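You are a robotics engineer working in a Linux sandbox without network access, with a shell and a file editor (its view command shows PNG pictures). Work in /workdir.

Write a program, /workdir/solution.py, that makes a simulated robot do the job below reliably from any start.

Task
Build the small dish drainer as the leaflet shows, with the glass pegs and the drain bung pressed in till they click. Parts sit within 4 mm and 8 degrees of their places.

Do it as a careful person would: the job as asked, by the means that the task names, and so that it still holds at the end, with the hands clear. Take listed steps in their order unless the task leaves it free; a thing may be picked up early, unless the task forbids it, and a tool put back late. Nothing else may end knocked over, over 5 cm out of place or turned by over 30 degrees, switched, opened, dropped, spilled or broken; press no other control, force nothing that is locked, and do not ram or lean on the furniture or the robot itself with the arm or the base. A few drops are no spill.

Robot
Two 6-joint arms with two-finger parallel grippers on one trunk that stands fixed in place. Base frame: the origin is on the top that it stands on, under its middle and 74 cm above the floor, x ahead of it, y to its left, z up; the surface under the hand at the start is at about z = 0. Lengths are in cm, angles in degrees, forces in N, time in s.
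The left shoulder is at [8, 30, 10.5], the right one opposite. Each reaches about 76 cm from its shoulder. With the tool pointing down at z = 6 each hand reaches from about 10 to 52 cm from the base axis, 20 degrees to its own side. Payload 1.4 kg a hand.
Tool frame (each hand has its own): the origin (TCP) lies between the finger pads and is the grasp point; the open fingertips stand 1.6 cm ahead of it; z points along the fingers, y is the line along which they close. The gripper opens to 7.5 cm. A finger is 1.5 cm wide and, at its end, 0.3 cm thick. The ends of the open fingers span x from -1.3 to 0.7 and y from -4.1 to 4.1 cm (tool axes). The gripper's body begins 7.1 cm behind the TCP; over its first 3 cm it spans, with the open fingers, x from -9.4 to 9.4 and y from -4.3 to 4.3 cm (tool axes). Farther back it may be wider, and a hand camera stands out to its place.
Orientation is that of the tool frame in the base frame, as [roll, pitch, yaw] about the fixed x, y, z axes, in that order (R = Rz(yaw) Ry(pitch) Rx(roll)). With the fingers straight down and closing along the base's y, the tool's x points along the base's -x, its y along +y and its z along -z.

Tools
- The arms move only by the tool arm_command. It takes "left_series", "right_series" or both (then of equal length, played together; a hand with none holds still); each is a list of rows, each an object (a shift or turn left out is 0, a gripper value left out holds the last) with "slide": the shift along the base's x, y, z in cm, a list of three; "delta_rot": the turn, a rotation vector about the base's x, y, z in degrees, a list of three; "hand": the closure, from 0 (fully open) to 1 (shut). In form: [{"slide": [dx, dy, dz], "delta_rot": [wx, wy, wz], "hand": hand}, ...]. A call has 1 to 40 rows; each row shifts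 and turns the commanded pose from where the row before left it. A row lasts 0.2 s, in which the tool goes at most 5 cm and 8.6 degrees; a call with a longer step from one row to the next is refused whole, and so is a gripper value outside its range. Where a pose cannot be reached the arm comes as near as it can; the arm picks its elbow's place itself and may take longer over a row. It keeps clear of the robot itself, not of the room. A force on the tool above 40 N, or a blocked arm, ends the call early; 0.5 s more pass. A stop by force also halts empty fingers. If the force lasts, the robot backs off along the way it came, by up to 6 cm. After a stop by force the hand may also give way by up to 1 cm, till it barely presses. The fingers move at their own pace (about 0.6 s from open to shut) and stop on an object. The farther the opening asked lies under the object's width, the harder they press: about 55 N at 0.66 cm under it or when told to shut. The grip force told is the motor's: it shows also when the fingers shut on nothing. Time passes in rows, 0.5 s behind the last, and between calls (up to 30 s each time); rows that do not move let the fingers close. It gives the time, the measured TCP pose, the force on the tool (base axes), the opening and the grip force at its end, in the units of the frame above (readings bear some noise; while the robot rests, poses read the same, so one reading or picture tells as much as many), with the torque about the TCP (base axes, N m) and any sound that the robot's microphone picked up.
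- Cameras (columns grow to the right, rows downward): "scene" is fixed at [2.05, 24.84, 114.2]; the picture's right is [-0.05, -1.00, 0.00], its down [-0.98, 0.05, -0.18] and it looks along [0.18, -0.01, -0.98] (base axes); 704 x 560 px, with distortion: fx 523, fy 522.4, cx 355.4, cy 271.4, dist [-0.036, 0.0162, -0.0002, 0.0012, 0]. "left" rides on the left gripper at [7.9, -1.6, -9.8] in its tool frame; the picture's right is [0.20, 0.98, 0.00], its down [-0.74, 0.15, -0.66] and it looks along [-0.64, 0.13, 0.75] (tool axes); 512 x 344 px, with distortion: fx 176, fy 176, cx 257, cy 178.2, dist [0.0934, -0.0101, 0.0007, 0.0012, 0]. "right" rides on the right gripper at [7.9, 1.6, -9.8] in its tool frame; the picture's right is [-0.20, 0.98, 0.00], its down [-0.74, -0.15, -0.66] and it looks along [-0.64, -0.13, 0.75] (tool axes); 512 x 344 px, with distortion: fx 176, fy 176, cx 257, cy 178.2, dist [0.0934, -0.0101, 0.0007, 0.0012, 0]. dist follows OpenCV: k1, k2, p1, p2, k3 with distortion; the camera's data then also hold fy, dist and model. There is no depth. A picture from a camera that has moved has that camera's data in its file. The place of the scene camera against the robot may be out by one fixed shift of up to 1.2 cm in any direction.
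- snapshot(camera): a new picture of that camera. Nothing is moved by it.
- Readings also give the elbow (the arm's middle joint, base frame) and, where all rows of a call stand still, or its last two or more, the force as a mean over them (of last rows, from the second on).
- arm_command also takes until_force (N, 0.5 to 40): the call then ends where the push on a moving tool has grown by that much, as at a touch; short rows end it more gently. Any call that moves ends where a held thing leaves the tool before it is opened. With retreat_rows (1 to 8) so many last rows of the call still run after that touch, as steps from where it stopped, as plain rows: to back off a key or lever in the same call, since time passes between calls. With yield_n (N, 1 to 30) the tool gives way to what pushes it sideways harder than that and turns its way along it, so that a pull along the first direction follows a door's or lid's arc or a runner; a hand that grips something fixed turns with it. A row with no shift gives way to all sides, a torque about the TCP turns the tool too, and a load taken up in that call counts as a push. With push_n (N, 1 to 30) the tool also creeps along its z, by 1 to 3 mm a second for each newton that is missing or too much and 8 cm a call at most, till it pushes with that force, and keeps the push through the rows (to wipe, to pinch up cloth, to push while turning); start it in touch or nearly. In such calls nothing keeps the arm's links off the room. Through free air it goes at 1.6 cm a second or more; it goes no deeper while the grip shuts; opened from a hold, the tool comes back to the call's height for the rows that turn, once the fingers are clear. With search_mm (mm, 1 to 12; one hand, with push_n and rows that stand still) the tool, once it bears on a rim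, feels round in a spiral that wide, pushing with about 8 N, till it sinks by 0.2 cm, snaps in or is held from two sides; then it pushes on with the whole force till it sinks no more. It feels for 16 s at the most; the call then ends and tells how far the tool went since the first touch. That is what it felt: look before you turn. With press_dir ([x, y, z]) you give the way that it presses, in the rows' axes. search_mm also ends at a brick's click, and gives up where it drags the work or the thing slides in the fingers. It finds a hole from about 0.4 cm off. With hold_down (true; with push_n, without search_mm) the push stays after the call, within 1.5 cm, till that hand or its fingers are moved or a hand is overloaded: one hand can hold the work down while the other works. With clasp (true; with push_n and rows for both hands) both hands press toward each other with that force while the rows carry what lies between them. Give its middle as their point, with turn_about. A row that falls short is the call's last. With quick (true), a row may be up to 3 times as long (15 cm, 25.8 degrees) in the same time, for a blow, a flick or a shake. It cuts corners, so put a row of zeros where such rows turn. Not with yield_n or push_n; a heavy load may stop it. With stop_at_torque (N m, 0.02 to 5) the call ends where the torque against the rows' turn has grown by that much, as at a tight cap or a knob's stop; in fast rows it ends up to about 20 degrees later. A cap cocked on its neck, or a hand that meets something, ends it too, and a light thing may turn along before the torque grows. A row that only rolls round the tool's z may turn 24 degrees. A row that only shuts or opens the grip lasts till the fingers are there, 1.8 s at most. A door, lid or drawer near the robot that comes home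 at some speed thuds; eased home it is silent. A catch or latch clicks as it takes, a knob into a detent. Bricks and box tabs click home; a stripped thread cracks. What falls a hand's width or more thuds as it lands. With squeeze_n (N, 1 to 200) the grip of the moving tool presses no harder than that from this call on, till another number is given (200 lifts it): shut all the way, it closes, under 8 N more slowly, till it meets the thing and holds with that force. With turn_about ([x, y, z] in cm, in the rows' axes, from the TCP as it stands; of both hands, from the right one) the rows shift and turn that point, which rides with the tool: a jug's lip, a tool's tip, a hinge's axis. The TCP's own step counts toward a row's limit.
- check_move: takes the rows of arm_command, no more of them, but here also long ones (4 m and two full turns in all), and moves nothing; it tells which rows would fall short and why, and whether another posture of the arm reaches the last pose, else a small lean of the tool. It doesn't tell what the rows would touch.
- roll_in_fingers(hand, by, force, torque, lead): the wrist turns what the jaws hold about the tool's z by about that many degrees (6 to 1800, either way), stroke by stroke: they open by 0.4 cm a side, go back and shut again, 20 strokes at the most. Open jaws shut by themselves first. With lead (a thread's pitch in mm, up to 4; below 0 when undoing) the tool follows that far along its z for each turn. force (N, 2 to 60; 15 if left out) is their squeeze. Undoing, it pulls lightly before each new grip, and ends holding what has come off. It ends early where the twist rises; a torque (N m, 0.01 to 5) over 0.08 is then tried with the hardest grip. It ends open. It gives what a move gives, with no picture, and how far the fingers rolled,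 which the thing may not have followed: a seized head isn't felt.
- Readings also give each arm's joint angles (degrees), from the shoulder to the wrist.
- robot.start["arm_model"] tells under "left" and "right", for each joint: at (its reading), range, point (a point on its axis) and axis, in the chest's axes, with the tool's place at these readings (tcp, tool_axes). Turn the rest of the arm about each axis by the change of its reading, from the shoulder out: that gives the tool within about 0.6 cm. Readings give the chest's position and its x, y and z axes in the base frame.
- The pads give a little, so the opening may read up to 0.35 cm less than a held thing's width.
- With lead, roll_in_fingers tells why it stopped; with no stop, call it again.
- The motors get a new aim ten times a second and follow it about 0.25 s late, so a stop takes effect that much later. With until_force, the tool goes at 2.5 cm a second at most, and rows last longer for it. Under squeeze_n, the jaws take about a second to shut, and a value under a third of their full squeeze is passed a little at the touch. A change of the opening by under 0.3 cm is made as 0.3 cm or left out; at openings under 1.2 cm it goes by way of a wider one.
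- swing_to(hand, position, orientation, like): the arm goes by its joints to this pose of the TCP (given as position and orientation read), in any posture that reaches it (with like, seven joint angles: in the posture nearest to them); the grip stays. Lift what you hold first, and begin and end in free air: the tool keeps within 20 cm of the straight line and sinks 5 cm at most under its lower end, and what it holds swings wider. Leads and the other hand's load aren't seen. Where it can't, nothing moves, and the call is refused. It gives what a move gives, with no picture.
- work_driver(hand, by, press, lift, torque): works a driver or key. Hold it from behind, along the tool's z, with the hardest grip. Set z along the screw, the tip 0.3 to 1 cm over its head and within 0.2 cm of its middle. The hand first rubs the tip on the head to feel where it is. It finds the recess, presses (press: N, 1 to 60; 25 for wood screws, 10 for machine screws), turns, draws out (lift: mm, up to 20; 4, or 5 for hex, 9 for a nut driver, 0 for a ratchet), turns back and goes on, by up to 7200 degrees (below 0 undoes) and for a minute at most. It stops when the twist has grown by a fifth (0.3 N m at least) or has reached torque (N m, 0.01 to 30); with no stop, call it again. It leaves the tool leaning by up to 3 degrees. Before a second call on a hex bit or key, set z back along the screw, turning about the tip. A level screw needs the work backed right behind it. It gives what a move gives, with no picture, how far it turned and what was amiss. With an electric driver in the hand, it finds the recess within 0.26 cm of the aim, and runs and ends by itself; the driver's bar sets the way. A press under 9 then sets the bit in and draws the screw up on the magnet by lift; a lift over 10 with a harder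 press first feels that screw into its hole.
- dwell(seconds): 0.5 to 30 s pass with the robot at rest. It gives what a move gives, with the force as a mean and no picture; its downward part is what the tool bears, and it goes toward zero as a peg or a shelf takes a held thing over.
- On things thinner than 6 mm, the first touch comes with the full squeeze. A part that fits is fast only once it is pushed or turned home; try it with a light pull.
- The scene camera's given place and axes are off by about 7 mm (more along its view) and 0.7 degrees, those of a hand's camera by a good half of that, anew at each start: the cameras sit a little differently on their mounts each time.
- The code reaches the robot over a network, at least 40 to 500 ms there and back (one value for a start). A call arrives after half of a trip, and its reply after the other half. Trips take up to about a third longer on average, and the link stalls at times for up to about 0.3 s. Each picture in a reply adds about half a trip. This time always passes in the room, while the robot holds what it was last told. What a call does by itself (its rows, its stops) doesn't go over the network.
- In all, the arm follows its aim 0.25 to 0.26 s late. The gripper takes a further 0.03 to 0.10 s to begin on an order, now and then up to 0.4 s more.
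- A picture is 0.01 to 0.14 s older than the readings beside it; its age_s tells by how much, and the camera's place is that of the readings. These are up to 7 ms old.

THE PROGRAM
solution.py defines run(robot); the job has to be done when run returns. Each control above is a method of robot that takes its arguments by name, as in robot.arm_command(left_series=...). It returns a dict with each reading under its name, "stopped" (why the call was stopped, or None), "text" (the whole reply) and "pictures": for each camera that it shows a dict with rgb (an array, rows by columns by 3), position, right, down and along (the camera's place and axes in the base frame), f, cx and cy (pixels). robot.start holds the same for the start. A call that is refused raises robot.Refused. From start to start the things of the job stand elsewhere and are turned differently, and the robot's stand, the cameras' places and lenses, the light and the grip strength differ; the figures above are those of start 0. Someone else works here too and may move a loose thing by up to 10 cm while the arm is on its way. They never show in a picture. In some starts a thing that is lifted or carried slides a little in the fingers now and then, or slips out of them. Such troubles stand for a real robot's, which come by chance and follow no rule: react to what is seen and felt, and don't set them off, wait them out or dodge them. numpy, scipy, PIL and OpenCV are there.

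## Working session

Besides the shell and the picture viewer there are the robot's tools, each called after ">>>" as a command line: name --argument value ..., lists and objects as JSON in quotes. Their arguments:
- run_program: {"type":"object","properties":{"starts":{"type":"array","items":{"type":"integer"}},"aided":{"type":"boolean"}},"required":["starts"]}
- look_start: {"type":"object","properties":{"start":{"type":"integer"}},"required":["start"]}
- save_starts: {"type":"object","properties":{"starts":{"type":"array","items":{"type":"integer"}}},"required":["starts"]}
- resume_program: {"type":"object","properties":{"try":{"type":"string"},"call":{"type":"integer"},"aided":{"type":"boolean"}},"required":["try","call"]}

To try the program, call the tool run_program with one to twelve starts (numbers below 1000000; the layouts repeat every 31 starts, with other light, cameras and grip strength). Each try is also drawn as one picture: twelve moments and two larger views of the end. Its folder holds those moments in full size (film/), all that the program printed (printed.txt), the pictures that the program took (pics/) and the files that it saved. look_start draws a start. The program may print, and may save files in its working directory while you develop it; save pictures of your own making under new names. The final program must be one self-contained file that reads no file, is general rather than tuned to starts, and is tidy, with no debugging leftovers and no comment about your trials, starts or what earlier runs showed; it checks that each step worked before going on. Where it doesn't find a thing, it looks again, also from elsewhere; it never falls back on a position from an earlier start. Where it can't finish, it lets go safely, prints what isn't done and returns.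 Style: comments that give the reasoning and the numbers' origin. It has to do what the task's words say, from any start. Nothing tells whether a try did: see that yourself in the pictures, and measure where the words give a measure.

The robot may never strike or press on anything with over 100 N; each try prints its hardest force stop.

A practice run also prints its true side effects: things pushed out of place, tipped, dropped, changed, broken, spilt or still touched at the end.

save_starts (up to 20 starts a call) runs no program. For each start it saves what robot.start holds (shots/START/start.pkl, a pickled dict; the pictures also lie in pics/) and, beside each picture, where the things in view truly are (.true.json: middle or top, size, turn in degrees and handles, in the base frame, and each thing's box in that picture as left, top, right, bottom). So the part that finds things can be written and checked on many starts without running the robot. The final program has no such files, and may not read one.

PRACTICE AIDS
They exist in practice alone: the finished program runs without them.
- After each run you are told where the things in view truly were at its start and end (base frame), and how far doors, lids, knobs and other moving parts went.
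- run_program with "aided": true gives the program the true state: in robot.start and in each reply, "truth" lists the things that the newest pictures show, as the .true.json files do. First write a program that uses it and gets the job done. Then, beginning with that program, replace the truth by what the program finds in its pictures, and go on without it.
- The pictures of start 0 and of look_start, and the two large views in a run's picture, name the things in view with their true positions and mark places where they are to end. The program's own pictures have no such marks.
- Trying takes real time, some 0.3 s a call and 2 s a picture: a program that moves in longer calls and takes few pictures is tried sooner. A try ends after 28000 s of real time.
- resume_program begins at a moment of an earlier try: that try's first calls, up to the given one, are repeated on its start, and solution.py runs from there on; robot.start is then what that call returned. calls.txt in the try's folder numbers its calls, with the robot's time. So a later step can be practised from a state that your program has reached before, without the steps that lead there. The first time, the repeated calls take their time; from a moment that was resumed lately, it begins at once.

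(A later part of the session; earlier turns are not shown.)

```bash
cd /workdir && cat src/5_arm.py src/6_calib.py src/3_vision.py
```

```text
# ---------------------------------------------------------------------------------------------
# The arm
# ---------------------------------------------------------------------------------------------

TALLEST = 12.5              # of the things that share the table
OVER_ALL = TALLEST + 1.5
FINGERTIP = np.array([0, 0, 1.65])


class Trouble(Exception):
    """A step did not work; the text says what was seen or felt."""


class Lost(Trouble):
    """Trying again would not help."""


class Missing(Trouble):
    """A thing has to be looked for before the work can go on."""

    def __init__(self, thing, why='is not at its place'):
        super().__init__(f'the {thing.kind.name} {why}')
        thing.missing = True


class Arm:
    """One arm with its camera. `told` are the robot's own figures, `chain` the corrected ones."""

    def __init__(self, robot, side):
        start = robot.start
        self.robot, self.side = robot, side
        self.told, self.chain = (Chain(start['arm_model'][side], start['chest position'])
                                 for _ in range(2))
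        self.chain.low[2] = 29      # the elbow is stretched at 14 degrees, where moves fall short
        self.note(start)
        self.told_mount = inv(self.told.forward(self.q)) @ camera_of(start['pictures'][side])
        self.mount = self.told_mount
        self.clicked = False
        self.load = None            # the part between the pads, and the opening it was taken at
        self.width = 0
        self.table = None           # the table's colour as this camera sees it

    def note(self, reply):
        def reading(name):
            return np.array(reply[f'{self.side}_{name}'], float)
        turn = Rotation.from_euler('xyz', reading('orientation'), degrees=True)
        read = pose(reading('position'), turn.as_rotvec(degrees=True))
        self.q = self.told.solve(read, reading('joint angles')[Chain.JOINTS], margin=-5)[0]
        self.opening, self.force = float(reading('opening')), reading('contact_force')
        return reply

    @property
    def pose(self):
        return self.chain.forward(self.q)

    @property
    def shoulder(self):
        return self.chain.points[0]

    def call(self, control, **arguments):
        try:
            reply = getattr(self.robot, control)(**arguments)
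        except self.robot.Refused as refusal:
            raise Trouble(f'the robot refused a move ({refusal})') from None
        self.clicked |= 'snap' in str(reply.get('heard'))
        return reply

    def look(self):
        view = View(self.call('snapshot', camera=self.side)['pictures'][self.side], self)
        self.q = view.q
        return view

    def send(self, rows, **options):
        reply = self.note(self.call('arm_command', **{self.side + '_series': rows}, **options))
        if self.load and self.opening < self.width / 2:
            part, self.load = self.load, None
            part.parent, part.local = None, part.pose
            raise Missing(part, 'slipped out of the fingers')
        return reply

    def rows(self, path, step=np.inf, swing=np.inf):
        """Rows through these joint vectors, of `step` cm and `swing` degrees at most. They count
        from the reading, so the soft joints' present lag is made up for."""
        poses, rows = [self.told.forward(q) for q in [self.q, *path]], []
        for a, b in zip(poses, poses[1:]):
            shift, turn = b[:3, 3] - a[:3, 3], turn_of(b[:3, :3] @ a[:3, :3].T)
            count = 1 + int(max(norm(shift) / step, norm(turn) / swing))
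            rows += [{'slide': list(shift / count), 'delta_rot': list(turn / count)}] * count
        return rows

    def follow(self, path, step=2.5, rest=2, **options):
        """Pass through these joint vectors; `rest` still rows let the wrist settle."""
        rows = self.rows(path, step, min(8, 3 * step)) + [{}] * rest
        for first in range(0, len(rows), 40):
            reply = self.send(rows[first:first + 40], **options)
            if reply['stopped'] or 'out of reach' in reply['text']:
                break
        return reply

    def move(self, goal, pivot=(0, 0, 0), **options):
        """A straight move, solved every 2 cm."""
        count = 1 + int(norm((goal - self.pose)[:3, 3]) / 2)
        back, path = motion(inv(goal) @ self.pose), [self.q]
        for left in np.linspace(1, 0, count + 1)[1:]:
            path.append(self.chain.solve(goal @ pose(*left * back.reshape(2, 3)), path[-1], pivot, Chain.LAST)[0])
        return self.follow(path[1:], **options)

    def miss(self, goal, points):
        """How far these tool points are, sideways, from where `goal` has them."""
        return norm((carry(self.pose, points) - carry(goal, points))[:, :2], axis=1).max()

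    def land(self, goal, points, play, tries=6):
        """Come to `goal` till these tool points are within `play`. Friction leaves each joint behind
        on the side it came from, and one that reverses costs 2 to 4 mm. So every joint comes in by
        at least a degree, and the way it will go on when the tool sinks. That scatters by 0.6 mm."""
        pivot, chain = np.mean(points, axis=0), self.chain
        q = chain.solve(goal, self.q, pivot, Chain.LAST)[0]
        back = chain.solve(shifted(goal, 1.2 * Z), q, pivot, Chain.LAST)[0] - q
        back = np.where(back < 0, -1, 1) * np.maximum(abs(back), (1, 1, 1, 1.5, 1.5, 1.5))
        back = np.clip(q + back, chain.low + Chain.LAST / 2, chain.high - Chain.LAST / 2) - q
        end = q
        for _ in range(tries):
            self.follow([end + share * back for share in (1, 1, 0.75, 0.5, 0.25, 0)], step=1)
            miss = self.miss(goal, points)
            say(' L%.2f' % miss, end='')  #D
            if miss < play and abs(carry(self.pose, pivot) - carry(goal, pivot))[2] < 0.25:
                return
            end = q if miss > 0.2 else (q + self.q) / 2     # half of a small miss is only scatter

    def push(self, force, **options):
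        return self.send([{}] * 8, push_n=force, press_dir=[0, 0, -1], **options)

    def grip(self, opening, **options):
        return self.send([{'hand': float(np.clip(1 - opening / 7.5, 0, 1))}], **options)

    def climb(self, q, height, pivot):
        """Joints along the way straight up till `pivot` (tool frame) is that high. The wrist
        cannot keep the fingers upright far up, so the tool then leans outward about the pivot."""
        T = self.chain.forward(q)
        rise, path = height - carry(T, pivot)[2], [q]
        count = int(np.ceil(rise / 2))
        for k in range(count):
            path.append(self.chain.solve(shifted(T, rise * (k + 1) / count * Z), path[-1], pivot)[0])
        return path

    def route(self, q, height, pivot):
        """Up to `height`, across by the joints (which keeps them in range), and down to `q`."""
        up, down = self.climb(self.q, height, pivot), self.climb(q, height, pivot)
        a, b = self.chain.forward(up[-1]), self.chain.forward(down[-1])
        count = 1 + int(max(norm(a[:3, 3] - b[:3, 3]) / 2.3, abs(up[-1] - down[-1]).max() / 6))
        across = [self.climb(between, height, pivot)[-1]
                  for between in np.linspace(up[-1], down[-1], count + 1)[1:-1]]
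        return up[1:] + across + down[::-1]

    def obstacles(self, goal):
        """The robot's word on going to `goal` and 6 mm round it; it keeps clear of itself."""
        q = self.chain.solve(goal)[0]
        path = self.route(q, OVER_ALL, FINGERTIP)
        path = path[::-1 - len(path) // 20][::-1]
        path += [self.chain.solve(shifted(goal, 0.6 * (way - Z / 2)), q)[0] for way in spokes(4)]
        return self.call('check_move', **{self.side + '_series': self.rows(path)})['text']


# ---------------------------------------------------------------------------------------------
# Calibration: the readings are off by up to 6 degrees, mostly through fixed joint offsets
# ---------------------------------------------------------------------------------------------

class Calibration:
    """Joint offsets, camera mount, shoulder place and the tray's pose, from views of the tray.

    The first arm fixes the map, so its shoulder may only shift in height; a second arm shifts
    to agree with the tray as the first one saw it (`tray_known`).
    """

    def __init__(self, arm, tray, tray_known):
        self.arm, self.first_tray, self.sightings = arm, tray, {}
        shift, place = (1.5, (0.1, 0.1, 0.1)) if tray_known else (0.01, (2, 2, 4))
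        shoulder = (shift, shift, 0.3, 0.5, 1.0)
        self.mount_doubt = spread(0.35, 0.35, arm.told_mount)
        self.prior = np.diag(np.r_[[2.5] * 6, [1] * 6, shoulder, place] ** -2)
        self.prior[6:12, 6:12] = inv(self.mount_doubt)
        self.x, self.pull = np.zeros(20), np.zeros(20)
        self.solve()

    def apply(self, x):
        arm = self.arm
        arm.chain.offsets = x[:6]
        arm.mount = inv(pose(x[6:9], x[9:12])) @ arm.told_mount
        arm.chain.stand = pose(arm.shoulder + x[12:15], (*x[15:17], 0)) @ pose(-arm.shoulder)
        self.tray = self.first_tray @ flat(*x[17:])

    def misses(self, sightings):
        """How each sighted pose differs from the predicted one, and the slope of that."""
        def at(x):
            self.apply(x)
            return np.array([motion(inv(self.tray) @ view.camera @ seen) for view, seen in sightings])
        nudged = np.stack([at(self.x + 1e-3 * e) for e in np.eye(20)], -1)
        miss = at(self.x)
        return miss, (nudged - miss[..., None]) / 1e-3

    def solve(self):
        for _ in range(3):
            H, g = self.prior.copy(), self.pull - self.prior @ self.x
            if self.sightings:
                misses = self.misses([(view, fit.pose) for view, fit in self.sightings.items()])
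                for fit, miss, J in zip(self.sightings.values(), *misses):
                    W = inv(inv(fit.weight + np.eye(6)) + spread(*WOBBLE, inv(fit.pose)))
                    W = W / max(1, miss @ W @ miss / 15)    # a wrong fit must not drag the rest
                    H, g = H + J.T @ W @ J, g - J.T @ W @ miss
            self.x = self.x + np.linalg.solve(H, g)
        self.doubt = inv(H)
        self.apply(self.x)

    def add_fingers(self, view):
        blinds, view.blinds = view.blinds, []
        fit = Fit(view, finger_outline(view.opening), inv(self.arm.told_mount), self.mount_doubt)
        view.blinds = blinds
        if fit.share > 0.6:
            self.prior[6:12, 6:12] += fit.weight
            self.pull[6:12] += fit.weight @ fit.step
            self.solve()

    def add_tray(self, view, rows):
        guess = inv(view.camera) @ self.tray
        J = self.misses([(view, guess)])[1][0]
        fit = Fit(view, rows, guess, J @ self.doubt @ J.T + 2 * spread(*WOBBLE, inv(guess)))
        self.sightings.pop(view, None)
        if fit.share > 0.6 and fit.count > 60:
            self.sightings[view] = fit
        self.solve()
        return fit


# ---------------------------------------------------------------------------------------------
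# Pictures, and the fit of an outline to their edges
# ---------------------------------------------------------------------------------------------

# A finger in the tool frame, y counted from its pad, as two convex pieces.
FINGER = [np.array([(0.6, 0, 1.65), (0.6, 0.3, 1.65), (-1.0, 0, 1.6), (-1.0, 0.3, 1.6),
                    (0.6, 0, -1.4), (0.6, 0.82, -1.4), (-3.2, 0, -1.4), (-3.2, 0.8, -1.4)]),
          np.array([(0.6, 0, -1.4), (0.6, 0.82, -1.4), (-3.2, 0, -1.4), (-3.2, 0.8, -1.4),
                    (0.6, 0, -6.6), (0.6, 2.5, -5.3), (0.6, 2.5, -7), (-8.5, 0, -6.6),
                    (-8.5, 2.5, -6.6)])]


def fingers(opening):
    return [(piece + opening / 2 * Y) * (1, side, 1) for piece in FINGER for side in (-1, 1)]


def finger_outline(opening):
    """The fingers' crisp edges; they show where the camera truly sits on its hand."""
    edges = Outline()
    for side in (-1, 1):
        for a, b, face in (((0.6, 0.38, 0.8), (0.6, 0.79, -1.3), 0),
                           ((0.6, 0.96, -1.63), (0.6, 2.35, -4.98), 0),
                           ((-4.76, 0.21, -3.16), (-1.53, 0, 0.46), -1),
                           ((0.6, 0, -1.3), (0.6, 0, 0.8), 1),
                           ((0.5, 0.04, 1.655), (0.5, 0.14, 1.655), 0)):
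            ends = (np.array([a, b]) + opening / 2 * Y) * (1, side, 1)
            edges.line(*ends[::-side], DARK, 0.05 if b[2] > 1.6 else 0.15, face=face * side * Y)
    return edges.rows


class View:
    """One picture of a hand camera, with the arm's joints and opening at that moment."""

    def __init__(self, picture, arm):
        self.arm, self.opening = arm, arm.opening
        self.lens = [picture[key] for key in ('f', 'fy', 'cx', 'cy', 'dist')]
        self.rgb = cv2.GaussianBlur(picture['rgb'].astype(np.float32), (0, 0), 0.6)
        self.q = arm.told.solve(camera_of(picture) @ inv(arm.told_mount), arm.q, margin=-5)[0]
        self.rgb = self.rgb[:int(0.72 * len(self.rgb))]     # below that lies the gripper's body
        self.blinds = [ConvexHull(carry(inv(arm.mount), piece)).equations
                       for piece in fingers(self.opening)]

    @property
    def camera(self):
        return self.arm.chain.forward(self.q) @ self.arm.mount

    def pixels(self, points):
        f, fy, cx, cy, (k1, k2, p1, p2, k3) = self.lens
        x, y = np.moveaxis(points[..., :2] / np.maximum(points[..., 2:], 0.5), -1, 0)
        r2 = np.minimum(x * x + y * y, 5)       # beyond the corners the polynomial folds back
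        bulge = 1 + r2 * (k1 + r2 * (k2 + r2 * k3))
        return np.stack([cx + f * (x * bulge + 2 * p1 * x * y + p2 * (r2 + 2 * x * x)),
                         cy + fy * (y * bulge + 2 * p2 * x * y + p1 * (r2 + 2 * y * y))], -1)

    def shows(self, points):
        """Pixels of these points (camera frame), and which of them are in plain sight."""
        at, size = self.pixels(points), np.array(self.rgb.shape[1::-1])
        seen = (points[..., 2] > 2) & ((at >= 3) & (at <= size - 4)).all(-1)
        for planes in self.blinds:
            # Where each sight line enters and leaves a finger, taken 1.2 mm (2 px) too stout.
            slope = points[seen] @ planes[:, :3].T + 1e-9
            meets = (0.12 - planes[:, 3]) / slope
            enters, leaves = np.where(slope < 0, meets, 0).max(1), np.where(slope > 0, meets, 1).min(1)
            seen[seen] = enters > leaves
        return at, seen

    def trace(self, rows, T):
        """Project outline rows: pixels, outward normals, which show, and pixels per motion."""
        R = T[:3, :3]
        points, tangent = carry(T, rows[:, POINT]), rows[:, TANGENT] @ R.T
        points = points + rows[:, RADIUS] * unit(np.cross(points, tangent))
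        at, seen = self.shows(points)
        slope = np.stack([self.pixels(points + 0.01 * axis) - at for axis in (X, Y, Z)], 2) / 0.01
        along = unit((slope @ tangent[..., None])[..., 0])
        normal = along[:, ::-1] * (-1, 1)
        sight = unit(points) @ R
        seen &= ~rows[:, FACE].any(1) | ((rows[:, FACE] * sight).sum(1) < -0.03)
        seen &= (rows[:, BACK] * sight).sum(1) >= 0
        pull = (normal[:, None] @ slope)[:, 0] @ R
        return at, normal, seen, np.c_[pull, RAD * np.cross(rows[:, POINT], pull)]

    def contrast(self, at, normal, kinds, reach):
        """Edge strength at half-pixel steps across each piece, in units of the grain."""
        steps = np.arange(-2 * reach - 2, 2 * reach + 3) / 2
        colours = 0
        for aside in (-0.8, 0, 0.8):
            spots = at[:, None] + steps[:, None] * normal[:, None]
            spots = (spots + aside * normal[:, None, ::-1] * (1, -1)).astype(np.float32)
            colours = colours + cv2.remap(self.rgb, spots, None, cv2.INTER_CUBIC,
                                          borderMode=cv2.BORDER_REPLICATE) / 3
        fall = colours[:, :-2] - colours[:, 2:]
        strength = np.where(kinds.any(1)[:, None], (fall * kinds[:, None]).sum(2),
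                            norm(fall, axis=2) / 2)
        return steps[1:-1], strength / (1.5 + 0.02 * colours[:, 1:-1].mean(2))


def camera_of(picture):
    axes = np.transpose([picture[key] for key in ('right', 'down', 'along')])
    return pose(picture['position'], turn_of(axes))


class Fit:
    """An outline's pose before the camera, starting from `guess` with covariance `doubt`.

    `pose` is the result, `step` the motion from the guess, `weight` the inverse covariance that
    the picture alone gives it, and `share` the part of the `count` pieces in sight that met an edge.
    """

    def __init__(self, view, rows, guess, doubt):
        self.view, self.rows, self.guess = view, rows, guess
        self.root = np.linalg.cholesky(doubt + 1e-9 * np.eye(6))
        self.x, self.weight, self.share, self.count = np.zeros(6), np.zeros((6, 6)), 0, 0
        if self.search():
            for reach in (4, 3, 2, 2):
                self.refine(reach)

    @property
    def step(self):
        return self.root @ self.x

    @property
    def pose(self):
        return self.guess @ pose(*self.step.reshape(2, 3))

    def measure(self, reach=None):
        at, normal, seen, J = self.view.trace(self.rows, self.pose)
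        self.count = seen.sum()
        if self.count < 10:
            return None
        J = J[seen]
        reach = reach or int(np.clip(3 * np.percentile(norm(J @ self.root, axis=1), 80), 4, 30))
        return (J, *self.view.contrast(at[seen], normal[seen], self.rows[seen, KIND], reach))

    def search(self):
        """Draw poses from the doubt and close in on those that put most pieces on edges."""
        measured = self.measure()
        if measured is None:
            return False
        J, steps, strength = measured
        pieces = slice(None, None, 1 + len(J) // 250)
        J, strength = J[pieces] @ self.root, np.maximum(strength[pieces], 0)
        merit = (strength / (1.5 + strength)).astype(np.float32)
        random, mean, root = np.random.default_rng(0), np.zeros(6), np.eye(6)
        for _ in range(6):
            drawn = mean + random.standard_normal((600, 6)) @ root.T
            slack = 1 + 2 * int(0.5 * np.median(norm(J @ root, axis=1)))
            wide = cv2.blur(cv2.dilate(merit, np.ones((1, slack))), (slack, 1))
            index = np.clip(2 * (drawn @ J.T - steps[0]) + 0.5, 0, len(steps) - 1).astype(int)
            score = wide[np.arange(len(J)), index].mean(1) - 0.004 * (drawn ** 2).sum(1)
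            best = drawn[np.argsort(-score)[:30]]
            mean, root = best.mean(0), np.linalg.cholesky(np.cov(best.T) + 0.1 * root @ root.T)
        self.x = best[:5].mean(0)
        return True

    def refine(self, reach):
        """Least squares on each piece's nearest clear edge; stray ones fade out."""
        measured = self.measure(reach)
        if measured is None:
            self.share = 0
            return
        J, steps, strength = measured
        left, middle, right = strength[:, :-2], strength[:, 1:-1], strength[:, 2:]
        peak = (middle > left) & (middle >= right) & (middle > 0.5)
        merit = peak * np.sqrt(np.maximum(middle, 0)) * np.exp(-(steps[1:-1] / reach) ** 2)
        pick = np.arange(len(J)), merit.argmax(1)
        left, middle, right = left[pick], middle[pick], right[pick]
        offset = steps[1:-1][pick[1]] + (right - left) / np.maximum(8 * middle - 4 * (left + right), 1e-6)
        trust = peak[pick] * np.clip(middle / 2, 0, 1)
        A, start = J @ self.root, self.x
        for _ in range(4):
            miss = offset - A @ (self.x - start)
            # Neighbouring pieces share their errors, so each counts as good to 0.7 px only.
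            weight = trust / (1 + (4 * miss / reach) ** 2) / max(0.7, reach / 3) ** 2
            self.x = self.x + np.linalg.solve(A.T * weight @ A + np.eye(6),
                                              A.T @ (weight * miss) - self.x)
        self.weight = J.T * weight @ J
        self.share = np.mean((trust > 0.3) & (abs(miss) < 1))
```

```bash
cd /workdir && cat src/7_plan.py
```

```text
# ---------------------------------------------------------------------------------------------
# How each kind of part is taken and seated
# ---------------------------------------------------------------------------------------------

@functools.cache
def hand_bulk(opening):
    """Points about 1 cm apart over the fingers and the underside of the body and camera."""
    points = list(sheet(9.6, 4.3, -7.1, 1.2))
    for z in np.linspace(1.6, -6.6, 10):
        far = np.interp(-z, (-1.6, -0.8, 3.5, 6.6), (-1.0, -1.2, -5.1, -9.0))
        thick = np.interp(-z, (-1.6, 1.4, 5.3), (0.3, 0.8, 2.5))
        points += itertools.product(np.linspace(0.6, far, 3 + int(-far)),
                                    np.outer((-1, 1), (opening / 2, opening / 2 + thick)).flat, [z])
    return np.array(points)


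class Grip:
    """A tool `pose` in a part's frame, the `width` between the pads there, and the `opening` on
    the way in and out. A `rough` grip serves to move a part, but not to seat it."""

    def __init__(self, cost, pose, width, opening, rough=False):
        self.cost, self.pose, self.width, self.opening, self.rough = cost, pose, width, opening, rough

    def way(self, tool):
        """The direction in which the open fingers leave."""
        return -tool[:3, 2] if self.rough else Z


def grips(width, opening, height, yaws, leans, slides=(0,), pad=(0, 0, 0)):
    """The tool's point `pad` comes to lie at `height`, slid toward the camera's side, and the tool
    leans about it. A push on a leaning tool drives the part sideways, so the cost grows with the
    square of the lean."""
    return [Grip((lean / 14) ** 2 + (lean > 0) / 5 + abs(slide - slides[0]),
                 pose(height * Z) @ facing(yaw) @ pose(slide * X, lean * Y) @ pose(-np.array(pad)),
                 width, opening) for yaw, lean, slide in itertools.product(yaws, leans, slides)]


class Handling:
    """A part's `grips`, and the `lift` that frees it from where it stands. Over its seat it meets
    the rim at height `entry` and is guided from `inside` down. It is home when it looks less than
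    `proud` high or, without that, when it clicks. A `stiff` part can be rubbed over the rim till it
    drops in."""

    def __init__(self, grips, lift, entry, inside, proud=-np.inf, stiff=False):
        self.grips, self.lift = sorted(grips, key=lambda grip: grip.cost), lift
        self.entry, self.inside, self.proud, self.stiff = entry, inside, proud, stiff
        self.clicks = proud < 0


ROUND = range(0, 360, 20)
LEANS = (0, -6, -12, -18, -25, -32, -40, -50, 10, 20)     # below 0 is outward, which eases the wrist
HANDLING = {
    rail_kind: Handling(grips(2.2, 3.4, 0.45, (0, 180), (0, 10, -10, 20, -20), (0, 2, -2, 4, -4), 1.6 * Z),
                        2.5, 1.5, 0.8, 0.35, stiff=True),
    # A hoop held by its bar would roll; its bent shoulder lies flat between the pads.
    hoop_kind: Handling(grips(0.5, 2.2, 8.66, (0, 180), LEANS, [4.06], (-0.55, 0, -0.55)),
                        3.2, 1.65, 0.85, 0.7),
    cup_kind: Handling(grips(5.6, 7.3, 6.2, (90, 270), LEANS, (0, 1.5, -1.5)),
                       2.0, 1.15, 0.6, 0.45, stiff=True),
    divider_kind: Handling(grips(0.4, 2.6, 8.7, (0, 180), LEANS, pad=0.5 * Z),
                           2.4, 8.15, 6.5, 0.45),
    peg_kind: Handling(grips(1.4, 3.2, 9.0, ROUND, LEANS, pad=0.4 * Z),
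                       1.8, 1.3, 0.85),
    # Opened less wide than the bung's flange, the fingertips cannot get down beside it.
    bung_kind: Handling(grips(1.4, 2.4, 1.55, ROUND, (0, -10, 10, -20), pad=1.6 * Z)
                        + grips(1.4, 2.4, 1.7, ROUND, (-30, -40), pad=1.6 * Z),
                        2.0, 0.8, 0.55, stiff=True)}

# Where a fallen part can be pinched, the best first: a point, the line along which the pads close
# (for the hoop, that of its wire), and the width.
PINCHES = {
    rail_kind: [((x, 0, 0.9), *across) for x in (0, 3, -3, 6, -6) for across in ((Y, 2.2), (Z, 1.8))],
    hoop_kind: [((x, 0, z), Z, 0.5) for z in (6.3, 4, 1.5) for x in (-LEG, LEG)]
    + [((x, 0, BAR), X, 0.5) for x in (0, -2, 2)],
    cup_kind: [((0, y, z), X, 5.6) for y, z in ((0, 5), (-3.5, 6), (3.5, 6), (0, 1.5))]
    + [((x, y, 7.2), Y, 0.3) for x in (0, -1, 1) for y in (-5.35, 5.35)]
    + [((x, y, 7.2), X, 0.3) for x in (-2.65, 2.65) for y in (-3, 3)],
    divider_kind: [((x, 0, z), *across) for z in (7.5, 5, 2)
                   for x, across in ((0, (X, 4.85)), (-1.2, (Y, 0.4)), (1.2, (Y, 0.4)))],
    peg_kind: [((0, 0, z), Y, 1.5) for z in (7.5, 5.5, 3)],
    bung_kind: [((0, 0, 1.1), Y, 2.75)]}

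# The turns (about a level axis) with which a part can be let go on the table, the best first.
# After the first group it stands or topples upright; after the second it lies ready to be righted.
POSTURES = {
    rail_kind: ([0 * X, 30 * X, -30 * X, 38 * X, -38 * X], [90 * X]),
    hoop_kind: ([0 * X], [90 * X, -90 * X]),
    cup_kind: ([0 * X], [90 * X, -90 * X, 90 * Y, -90 * Y]),
    divider_kind: ([0 * X], [90 * X, -90 * X]),
    peg_kind: ([0 * X], [90 * Y, -90 * Y]),
    bung_kind: ([tilt * Y for tilt in (0, -15, -30, -42, -55)], [-70 * Y, -119 * Y])}


def upright(T):
    return T[2, 2] > np.cos(15 * RAD)


def resting(kind, turn):
    """The pose of a part that touches the table, turned so, with its middle over the origin."""
    T = pose(turn=turn) @ pose(-kind.middle)
    surface = np.vstack(SOLIDS[kind].pieces) if kind in SOLIDS else mirrored((4.8, WIRE, 0), (4.8, WIRE, 9.4))
    return shifted(T, -carry(T, surface)[:, 2].min() * Z)


def pinches(kind, T):
    """Rough grips on a part at pose `T`. The pads close level, the tool leans about that line by as
    much as the table lets it, and the fingertip's lower corner passes the point by `depth`."""
    found = []
    for rank, (point, line, width) in enumerate(PINCHES[kind]):
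        line = T[:3, :3] @ line
        closing = np.cross(Z, line) if kind is hoop_kind else line
        if norm(closing[:2]) < (0.5 if kind is hoop_kind else 0.9):
            continue
        closing = unit(closing)
        down = unit(closing[2] * closing - Z)
        for side, lean, depth in itertools.product((-1, 1), (0, 18, -18, 34, -34, 40, -40), (1, 0.55, 0.12, -0.3)):
            if depth > 0 or kind is rail_kind:
                level = pose(turn=turn_of(np.c_[np.cross(side * closing, down), side * closing, down]))
                corner = np.array([-0.2 - 0.8 * np.clip(lean / 18, -1, 1), 0, 1.62])
                tool = shifted(level @ pose(depth * Z, lean * Y) @ pose(-corner), carry(T, point))
                found.append(Grip(0.3 * rank + 1.5 * (1 - depth) + (lean / 40) ** 2, inv(T) @ tool,
                                  width, min(7.5, width + 1.8), rough=True))
    return found


class Aim:
    """Where a seat may lie beside its pictured place (tray axes). The picture is mostly good to
    0.15 cm, a part finds its way in from about 0.13 cm, and each miss makes its spot less likely."""
    SPOTS = sheet(0.8, 0.8, 0, 0.04)

    def __init__(self):
        self.odds, self.drift = (1 + (norm(self.SPOTS, axis=1) / 0.15) ** 2) ** -2, np.zeros(3)

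    def missed(self, offset, stop=None):
        """The divider also tells what stopped it: the cup's rim (x) or the ribs inside (y)."""
        self.drift += 0.3 * (offset - self.drift - self.best) * (1, 1, 0)
        x, y, _ = np.exp(-((self.SPOTS - offset) / 0.13) ** 2).T
        self.odds *= {None: 1 - 0.7 * x * y, 'rim': 1 - 0.55 * x - 0.25 * x ** 0.4 * y,
                      'ribs': (0.2 + x ** 0.3) * (1 - 0.75 * y ** 1.5)}[stop]

    @property
    def best(self):
        """The likeliest spot, less the arm's drift so far."""
        return self.SPOTS[self.odds.argmax()] - self.drift


class Planner:
    """Chooses the arm, the grip and the pose in which a part is let go. `arms` come with a cost,
    the working one first. Grips that have `failed` on this part count against themselves."""

    def __init__(self, scene, arms, part, failed):
        self.scene, self.arms, self.part, self.failed = scene, arms, part, failed
        self.others = [thing for thing in scene.placed() if thing is not part]
        self.strange, self.known = scene.strange_ground(), {}

    def room(self, points):
        """From each point to the nearest other thing; distant things are not worked out."""
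        middle = points.mean(0)
        reach = norm(points - middle, axis=1).max() + 3
        return np.min([np.full(len(points), 3.0)] + [distance(thing, points) for thing in self.others
                                                     if distance(thing, middle) < reach], axis=0)

    def on_strange_ground(self, points):
        i, j, _ = (points[points[:, 2] < TALLEST] - self.scene.GROUND[0, 0]).round().astype(int).T
        return self.strange[i, j].sum()

    def crowding(self, place, grip):
        """What speaks against the hand's being where it holds the part so at `place`."""
        T, bulk = place @ grip.pose, hand_bulk(grip.opening)
        points = carry(T, bulk)
        if points[:, 2].min() < 0 or T[2, 2] > -0.5:
            return np.inf
        room = np.minimum(self.room(points), self.room(points + 2 * grip.way(T)))
        if grip.rough:      # these fingertips have to come close to whatever the part lies on
            own = distance(Thing(self.part.kind, None, place), points)
            room = np.minimum(room, points[:, 2]) * (own > 0)
            room += (room > 0.02) * np.clip(bulk[:, 2] / 2 + 0.1, 0, 0.8)
        return np.inf if room.min() <= 0.1 else 8 * max(0, 1 - room.min()) + 0.15 * self.on_strange_ground(points)

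    @staticmethod
    def key(arm, T):
        return arm, (T.round(3) + 0).tobytes()

    def strain(self, arm, place, grip, rise):
        """What speaks against holding the part so at `place` and `rise` above it."""
        T = place @ grip.pose
        if self.key(arm, T) not in self.known:
            inward = T[:3, 2] @ unit((arm.shoulder - T[:3, 3]) * (1, 1, 0))
            cost = self.crowding(place, grip) if inward < 0.6 else np.inf
            if cost < np.inf:
                q, miss = arm.chain.solve(T)
                tilt = arm.chain.solve(shifted(T, rise * Z), q, inv(grip.pose)[:3, 3])[1]
                cost += (q[5] / 90) ** 4 + 6 * tilt if miss < 0.05 and tilt < 1.2 else np.inf
            self.known[self.key(arm, T)] = cost
        return self.known[self.key(arm, T)]

    def choose(self, grips, finish, limit=np.inf):
        """The best arm, grip and goal, or None. `finish` gives the best goal for an arm and a grip,
        and its cost, provided that this is below a bound."""
        part = self.part
        while True:
            best = (limit,)
            for (extra, arm), grip in itertools.product(self.arms, grips):
                cost = extra + grip.cost + 0.7 * sum(np.allclose(old.pose, grip.pose, atol=0.15) for old in self.failed)
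                if cost < best[0]:
                    cost += self.strain(arm, part.pose, grip, HANDLING[part.kind].lift)
                if cost < best[0]:
                    rest, goal = finish(arm, grip, best[0] - cost)
                    if cost + rest < best[0]:
                        best = cost + rest, arm, grip, goal
            if len(best) == 1:
                return None
            _, arm, grip, goal = best
            # The working arm would fold away for the other one, so it does not count against that.
            bar = 'would meet' if arm is self.arms[0][1] else "would meet the robot's body"
            barred = [T for T in (part.pose @ grip.pose, goal @ grip.pose) if bar in arm.obstacles(T)]
            if not barred:
                say(' plan %.1f' % best[0], arm.side, 'grip %.1f' % grip.cost, 'axis', (part.pose @ grip.pose)[:3, 2], 'to', goal[:3, 3], goal[:3, 2], (goal @ grip.pose)[:3, 2]) if grip.rough else 0  #D
                return arm, grip, goal
            say(' BARRED', arm.side, barred[0][:3, 3], barred[0][:3, 2])  #D
            self.known.update((self.key(arm, T), np.inf) for T in barred)

    def to_seat(self, seat):
        """Straight into the seat, whichever way round suits best."""
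        kind, how = self.part.kind, HANDLING[self.part.kind]
        goals = [seat @ flat(0, 0, yaw) for yaw in range(0, 360, max(20, kind.repeat))]

        def finish(arm, grip, _):
            return min(((self.strain(arm, goal, grip, how.entry + 0.5), goal) for goal in goals),
                       key=lambda option: option[0])

        return self.choose(how.grips, finish) if upright(self.part.pose) else None

    def spots(self, arms):
        """Places on the bare table that these arms reach, with a cost for being cramped."""
        ground = self.scene.GROUND
        taken = (self.strange > 0) | (self.room(ground.reshape(-1, 3) + 0.5 * Z) < 1).reshape(self.strange.shape)
        cost = 10 / np.clip(cv2.distanceTransform(np.uint8(~taken), cv2.DIST_L2, 3), 0.1, 8)
        for arm in arms:
            cost += np.maximum(abs(norm((ground - arm.shoulder)[..., :2], axis=-1) - 35) - 7, 0) / 4
        spots = []
        while len(spots) < 10 and cost.min() < 7:
            spots.append((cost.min(), ground.reshape(-1, 3)[cost.argmin()]))
            cost[norm(ground - spots[-1][1], axis=-1) < 7] = np.inf
        return spots

    def to_table(self, seat):
        """Onto the bare table: upright if that can be done, or else lying so that it can."""
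        part, kind = self.part, self.part.kind
        nearest = min((arm for _, arm in self.arms), key=lambda arm: norm(arm.shoulder - seat[:3, 3]))
        spots = {arm: self.spots({arm, nearest}) for _, arm in self.arms}
        standing, lying = ([resting(kind, turn) for turn in turns] for turns in POSTURES[kind])

        def above_table(T, grip):
            tool = T @ grip.pose
            return tool[2, 2] < -0.5 and carry(tool, hand_bulk(grip.opening))[:, 2].min() > 0

        @functools.cache
        def options(arm, lies):
            """Goals with their cost, which includes that of the next grip on the part."""
            found = []
            for rank, T in enumerate(lying if lies else standing):
                after, nexts = (T, [grip for grip in pinches(kind, T) if above_table(T, grip)
                                    and any(above_table(up, grip) for up in standing)]
                                ) if lies else (standing[0], HANDLING[kind].grips)
                nexts = sorted(nexts, key=lambda grip: grip.cost)[:8]
                for (cost, spot), yaw in itertools.product(spots[arm], range(0, 360, 30)):
                    frame = flat(*spot[:2], yaw)
                    points = carry(frame @ T, kind.grains[::7])
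                    if nexts and self.room(points).min() > 1.5 and not self.on_strange_ground(points):
                        found.append((cost + 0.5 * rank * (not lies), frame @ T, frame @ after, nexts, T))
            return sorted(found, key=lambda option: option[0])

        def finish(arm, grip, bound, lies):
            best = (bound, None)
            allowed = [T for T in (lying if lies else standing) if above_table(T, grip)]
            for cost, goal, after, nexts, T in options(arm, lies) if allowed else ():
                if cost + 0.5 < best[0] and any(T is ok for ok in allowed):
                    cost += self.strain(arm, goal, grip, 3)
                    if cost + 0.5 < best[0]:
                        cost += min(grip.cost + self.strain(nearest, after, grip, 3) for grip in nexts)
                        best = min(best, (cost, goal), key=lambda option: option[0])
            return (np.inf, None) if best[1] is None else best

        grips = HANDLING[kind].grips if upright(part.pose) else pinches(kind, part.pose)
        grips = sorted(grips, key=lambda grip: grip.cost)
        return (self.choose(grips, functools.partial(finish, lies=False), 16)
                or self.choose(grips, functools.partial(finish, lies=True), 30))

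    def way_out(self, grip):
        """The shifts that free the part: straight up, or first sideways from under something."""
        part = self.part
        points = np.vstack([carry(part.pose, part.kind.grains[::3]),
                            carry(part.pose @ grip.pose, hand_bulk(grip.width))[::2]])

        def snags(slide):
            steps = [0.8 * Z + share * slide for share in np.linspace(0, 1, 1 + int(2 * norm(slide)))]
            steps += [steps[-1] + up * Z for up in np.arange(0.5, 12, 0.5)]
            return sum((self.room(points + step) < 0.3).any() for step in steps) + 0.2 * norm(slide)

        slide = min([0 * X] + [length * way for length in (3, 6, 10) for way in spokes(12)], key=snags)
        return [0.8 * Z, slide, 4 * Z]
```

```bash
cd /workdir && sed -n 1,300p src/8_job.py
```

```text
# ---------------------------------------------------------------------------------------------
# The job
# ---------------------------------------------------------------------------------------------

# Tool places (tray frame) and headings from which the cameras see the tray and the kit.
TRAY_VIEWS = {'left': [(0, -4, 18, 0), (-8, -2, 13, -70), (8, -3, 13, 80), (0, 8, 14, 0)],
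              'right': [(16, -3, 19, 75), (12, -9, 17, 0), (16, 8, 17, 135), (4, -4, 17, 75)]}
KIT_VIEWS = [(-20, -6, 20, 70), (-16, 6, 19, 10), (16, 4, 19, -25), (30, -2, 19, -50), (21, -12, 21, -75)]
# Headings and distances from which to look at the place where a part went missing.
CIRCUIT = [(0, 7), (0, -5), (50, 2), (85, 10), (0, 15), (-50, 2), (-85, 10)]


class Job:
    def __init__(self, robot):
        self.scene, self.arms = Scene(), [Arm(robot, 'left'), Arm(robot, 'right')]
        self.arm, self.seated, self.abandoned = self.arms[0], [], []
        add = self.scene.add
        add(mast_kind, None, flat(0, 0))
        for arm in self.arms:
            add(shoulder_kind, None, flat(*arm.shoulder[:2]))
        self.tray = add(tray_kind)
        self.rails = [add(rail_kind), add(rail_kind)]
        stand = add(hoop_stand_kind)
        self.hoops = [add(hoop_kind, stand, flat(x, 0, 90, 0.4)) for x in HOLES]
        self.cup = add(cup_kind)
        stand = add(peg_stand_kind)
        self.pegs = [add(peg_kind, stand, seat) for seat in PEG_SEATS]
        self.divider = add(divider_kind, add(divider_stand_kind), flat(0, 0, 0, 0.4))
        self.bung = add(bung_kind)

    # ----- moving about

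    @property
    def other(self):
        return self.arms[self.arm is self.arms[0]]

    @property
    def pivot(self):
        """The lowest point that travels with the hand, in the tool frame."""
        return self.arm.load.local[:3, 3] if self.arm.load else FINGERTIP

    def travel(self, goal, height=OVER_ALL):
        """A row that falls short ends the call, so the rest of the way is then planned anew."""
        arm = self.arm
        end = arm.chain.solve(goal, pivot=self.pivot)[0]
        for _ in range(2):
            reply = arm.follow(arm.route(end, height, self.pivot), rest=3)
            if reply['stopped']:
                raise Trouble(f"the arm was stopped on its way ({reply['stopped']})")
            if 'out of reach' not in reply['text']:
                return

    def rise(self, height, **options):
        """Straight up till the lowest point is that high."""
        arm = self.arm
        return arm.follow(arm.climb(arm.q, height, self.pivot), **options)

    def view_from(self, goal, height=OVER_ALL):
        """A picture from about this pose. The other arm's shoulder gets a wide berth, since the
        robot's own guard does not know the errors of its readings."""
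        away = (goal[:3, 3] - self.other.shoulder) * (1, 1, 0)
        self.travel(shifted(goal, unit(away) * max(0, 22 - norm(away))), height)
        return self.arm.look()

    def hover(self, goal):
        """Look down on where the tool is to go, from over all things and a little behind."""
        rise = OVER_ALL - carry(goal, self.pivot)[2]
        return self.view_from(shifted(goal, rise * (Z + 0.25 * unit(goal[:3, 0] * (1, 1, 0)))))

    def look_from(self, x, y, z, heading):
        frame = self.tray.pose @ flat(0, 0, 180 * (yaw_of(self.tray.pose) > 0))
        goal = shifted(facing(yaw_of(frame) + 90 + heading), carry(frame, (x, y, z)))
        return self.view_from(goal, min(z - 2, OVER_ALL))

    def look_at(self, point, heading=0, back=7):
        """From `back` cm before a point, looking `heading` degrees aside from the arm's own line."""
        foot = self.arm.shoulder * (1, 1, 0)
        x, y, _ = point - foot
        turned = facing(np.arctan2(y, x) / RAD + heading)
        way = (x, y, 0) + back * turned[:3, 0]
        view = self.view_from(shifted(turned, foot + unit(way) * np.clip(norm(way), 15, 41) + (OVER_ALL + 1.6) * Z))
        self.scene.note_table(view)
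        return view

    def park(self):
        """Fold the arm away to its own side, well over the table."""
        arm, side = self.arm, np.sign(self.arm.shoulder[1])
        place = arm.shoulder * (1, 1, 0) + (15, 18 * side, 21)
        for _ in range(3):
            self.travel(shifted(facing(50 * side, 20 * pose(turn=50 * side * Z)[:3, :3] @ -Y), place), 17)
            if norm(arm.pose[:3, 3] - place) < 5:
                return
            arm.move(shifted(arm.pose, 5 * X + 5 * side * Y))
        raise Trouble(f'the {arm.side} arm could not be folded away')

    def use(self, arm):
        if arm is not self.arm:
            self.park()
            self.arm = arm
        if arm.table is None:
            self.calibrate([], TRAY_VIEWS[arm.side])

    # ----- finding things

    def calibrate(self, views, places):
        """Correct the working arm's figures from views of the tray; more views are appended."""
        arm, tray = self.arm, self.tray
        first = arm is self.arms[0]
        calibration = Calibration(arm, tray.pose, not first)

        def add(view):
            fit = calibration.add_tray(view, self.scene.outline(view, tray, self.groundwork))
            if first:
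                tray.local = calibration.tray
            return fit.share

        for place in places:
            views.append(self.look_from(*place))
            if len(calibration.sightings) < 3:
                calibration.add_fingers(views[-1])
            add(views[-1])
        shares = [add(view) for view in views]
        say('cal', arm.side, np.array(shares), calibration.x[:6], calibration.x[12:])  #D
        if len(calibration.sightings) < 3:
            raise Trouble(f'the {arm.side} camera could not make out the base')
        arm.table = table_colour(views)
        for view in views:
            self.scene.note_table(view)

    def find_tray(self):
        """Sets the tray's rough pose, which the calibration needs; gives the views taken."""
        arm, views = self.arm, [self.arm.look()]
        for place in ((21, 24, 19), (22, 6, 19), (20, 44, 19)):
            views.append(self.view_from(shifted(facing(0), place)))
            arm.table = table_colour(views)
            for found in candidates(views, tray_kind.patches, 180, np.array([28, 22, 0]), 30):
                for self.tray.local in (found, found @ flat(0, 0, 180)):
                    trial = Calibration(arm, self.tray.local, False)
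                    trial.add_fingers(views[-1])
                    fit = trial.add_tray(views[-1], tray_kind.outline.rows)
                    if fit.share > 0.75 and fit.count > 150:
                        return views
        raise Lost('the base was not found')

    def survey(self):
        left, self.arm = self.arms
        self.park()
        self.arm, tray = left, self.tray
        views = self.find_tray()
        self.calibrate(views, TRAY_VIEWS['left'] + KIT_VIEWS)
        tray.missing = False
        for thing in self.scene.things:
            if thing.local is None:
                found = self.scene.find(views, thing, tray.pose[:3, 3], 50)
                say(thing.kind.name, found and (thing.pose[:2, 3], round(yaw_of(thing.pose))), end='; ')  #D
        say()  #D

    def search(self, thing):
        """Look for a thing round its last place and then over the whole table, with either arm."""
        say(' SEARCH', thing.kind.name)  #D
        TAG[0] = f'search {thing.kind.name}'  #D
        arms = [self.arm] if thing is self.tray else [self.arm, self.other]
        if thing.local is not None:
            arms.sort(key=lambda arm: max(55, norm((thing.pose[:3, 3] - arm.shoulder)[:2])))
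        for arm in arms:
            self.use(arm)
            if self.sweep(thing):
                return
        raise Lost(f'the {thing.kind.name} was not found')

    def sweep(self, thing):
        views, middle = [], self.tray.pose[:3, 3]
        stands = thing.kind not in (hoop_kind, divider_kind, peg_kind)
        if thing.local is not None:
            centre = thing.pose[:3, 3]
            for heading, back in CIRCUIT:
                views.append(self.look_at(centre, heading, back))
                if stands and self.scene.find(views, thing, centre, 13):
                    return True
            if thing.kind in HANDLING and self.find_fallen(views, thing):
                return True
        for x, y in ((0, -30), (0, -42), (-14, -32), (12, -32), (17, -15), (17, 15), (0, 32)) * stands:
            views.append(self.look_at(middle + (x, y, 0)))
            if self.scene.find(views[-3:], thing, middle + (x, y, 0), 22):
                return True
        return False

    def find_fallen(self, views, part):
        """A part that fell may be back in its stand, in its seat, or anywhere near."""
        last, found = part.local, []
        for parent, local in (self.origin, (self.tray, self.seat)):
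            if parent:
                part.parent, part.local = parent, local
                share = self.scene.pin(views, part, spread((0.3, 0.3, 0.5), (3, 3, 3 * (part.kind.repeat > 1))))
                say(' pin', parent.kind.name, '%.2f' % share, motion(inv(local) @ part.local))  #D
                found.append((share, parent, part.local))
        share, part.parent, part.local = max(found, key=lambda entry: entry[0])
        part.missing = share < 0.5
        if part.missing:
            part.parent, part.local = None, last
        return not part.missing

    @property
    def groundwork(self):
        return [self.tray] + [rail for rail in self.rails if rail.parent is self.tray]

    def sight(self, view, thing, shift, turn, members=None):
        """Take a loose thing's place from this picture, which is what counts for a hand this near."""
        fit = self.scene.fit(view, thing, shift, turn, members)
        if fit.share < SURE and shift > 0.3:
            if self.scene.find([view], thing, thing.pose[:3, 3], 11, max(GOOD, fit.share + 0.1)):
                say(' REFOUND from %.2f' % fit.share, end='')  #D
                raise Missing(thing)
        say(' v%d %s %.2f %d' % (view.n, thing.kind.name, fit.share, fit.count), fit.step, end='')  #D
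        if fit.share < GOOD:
            raise Missing(thing)
        thing.local = fit.level
        return fit.seen

    def sight_tray(self, view, part, slack=1):
        """Near the cup little else shows, so for the divider the cup counts as part of the tray."""
        members = self.groundwork + [self.cup] * (part is self.divider)
        return self.sight(view, self.tray, 0.2 * slack, 0.5 * slack, members)

    def sight_site(self, view, part, slack=1):
        """The tray's pose as the parts that form this part's seat show it; they have some play."""
        tray = self.sight_tray(view, part, slack)
        site = {hoop_kind: self.rails, divider_kind: [self.cup]}.get(part.kind)
        if site:
            fit = Fit(view, self.scene.outline(view, self.tray, site), inv(view.camera) @ tray,
                      spread((0.1, 0.1, 0.03), (0.05, 0.05, 0.7), inv(self.tray.pose) @ site[0].pose))
            say(' site %.2f %d' % (fit.share, fit.count), fit.step, end='')  #D
            if fit.share > GOOD:
                return view.camera @ fit.pose
        return tray

    def sight_held(self, view, part):
        """The part's pose in the hand. One picture tells little about depth, so the part counts as
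        unmoved unless a slide (downward, with a turn between the pads) fits clearly better."""
        if part.kind is hoop_kind:      # seen edge-on, and its chrome mirrors what lies behind it
            return part.local
        tool, rows, eye = inv(part.local), self.scene.outline(view, part), inv(view.arm.mount)
        firm = spread(0.05, (0.3, 0.3, 0.3 * (part.kind.repeat > 1) + 0.01), tool)
        loose = firm + spread(0, 4 * Y, tool) + spread(0.7 * Z, 0)
        fits = [Fit(view, rows, eye @ hold, firm) for hold in self.holds]
        fits.append(Fit(view, rows, eye @ self.holds[0], loose))
        best = np.argmax([fit.share for fit in fits] - np.r_[0, [0.02] * (len(fits) - 2), 0.1])
        say(' held', *['%.2f' % f.share for f in fits], fits[0].count, fits[0].step, fits[-1].step, end='')  #D
        if fits[best].share < 0.5:
            return part.local
        if best == len(self.holds):
            say(' SLID', end='')  #D
            self.holds[1:] = [view.arm.mount @ fits[best].pose]
            best = -1
        part.local = self.holds[best]
        return view.arm.mount @ fits[best].pose

    # ----- taking and seating

    def choose(self, part, seat):
        """Settle on the arm, the grip and the way round in which the part goes in."""
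        for _ in range(4):
            arms = [(0, self.arm), (2 + 1.5 * (self.other.table is None), self.other)]
            arm, grip, goal = plan(self.scene, arms, part, self.tray.pose @ seat, self.failed)
            if arm is self.arm:
                return grip, inv(self.tray.pose) @ goal
            self.use(arm)
        raise Trouble(f'neither arm can seat the {part.kind.name}')

    def take(self, part, grip):
        arm, how, root = self.arm, HANDLING[part.kind], part.root
        aim = inv(root.pose) @ part.pose @ grip
        TAG[0] = f'hover {part.kind.name}'  #D
        self.sight(self.hover(root.pose @ aim), root, 0.5, 3)
        arm.grip(how.opening)
        above = (part.kind.top + 1 - carry(grip, FINGERTIP)[2]) * Z
        self.travel(shifted(root.pose @ aim, above + Z))
        TAG[0] = f'near {part.kind.name}'  #D
        for _ in range(3):
            before = root.pose @ aim
            goal = self.sight(arm.look(), root, 0.25, 1.5) @ aim
            arm.land(shifted(goal, above), [FINGERTIP], 0.15, tries=3)
            if norm((goal - before)[:3, 3]) < 0.4:
                break
        if arm.miss(goal, [FINGERTIP]) > 0.45:
            raise Trouble(f'the fingers could not be brought over the {part.kind.name}')
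        stopped = arm.move(goal, step=0.5, until_force=14)['stopped']
        if (arm.pose - goal)[2, 3] > (0.6 if stopped else 1.2):
            raise Trouble('the fingers met something on their way down')
        arm.grip(0)
        if abs(arm.opening + 0.1 - how.width) > 0.3:
            raise Trouble(f'the fingers shut to {arm.opening} cm on the {part.kind.name}')
        TAG[0] = f'shut {part.kind.name}'  #D
        view = arm.look()
        say()  #D
        seen = self.sight(view, root, 0.15, 1)
        part.parent, part.local = arm, inv(arm.pose) @ seen @ inv(root.pose) @ part.pose
        say(' raw', motion(part.local @ grip), end='')  #D
```

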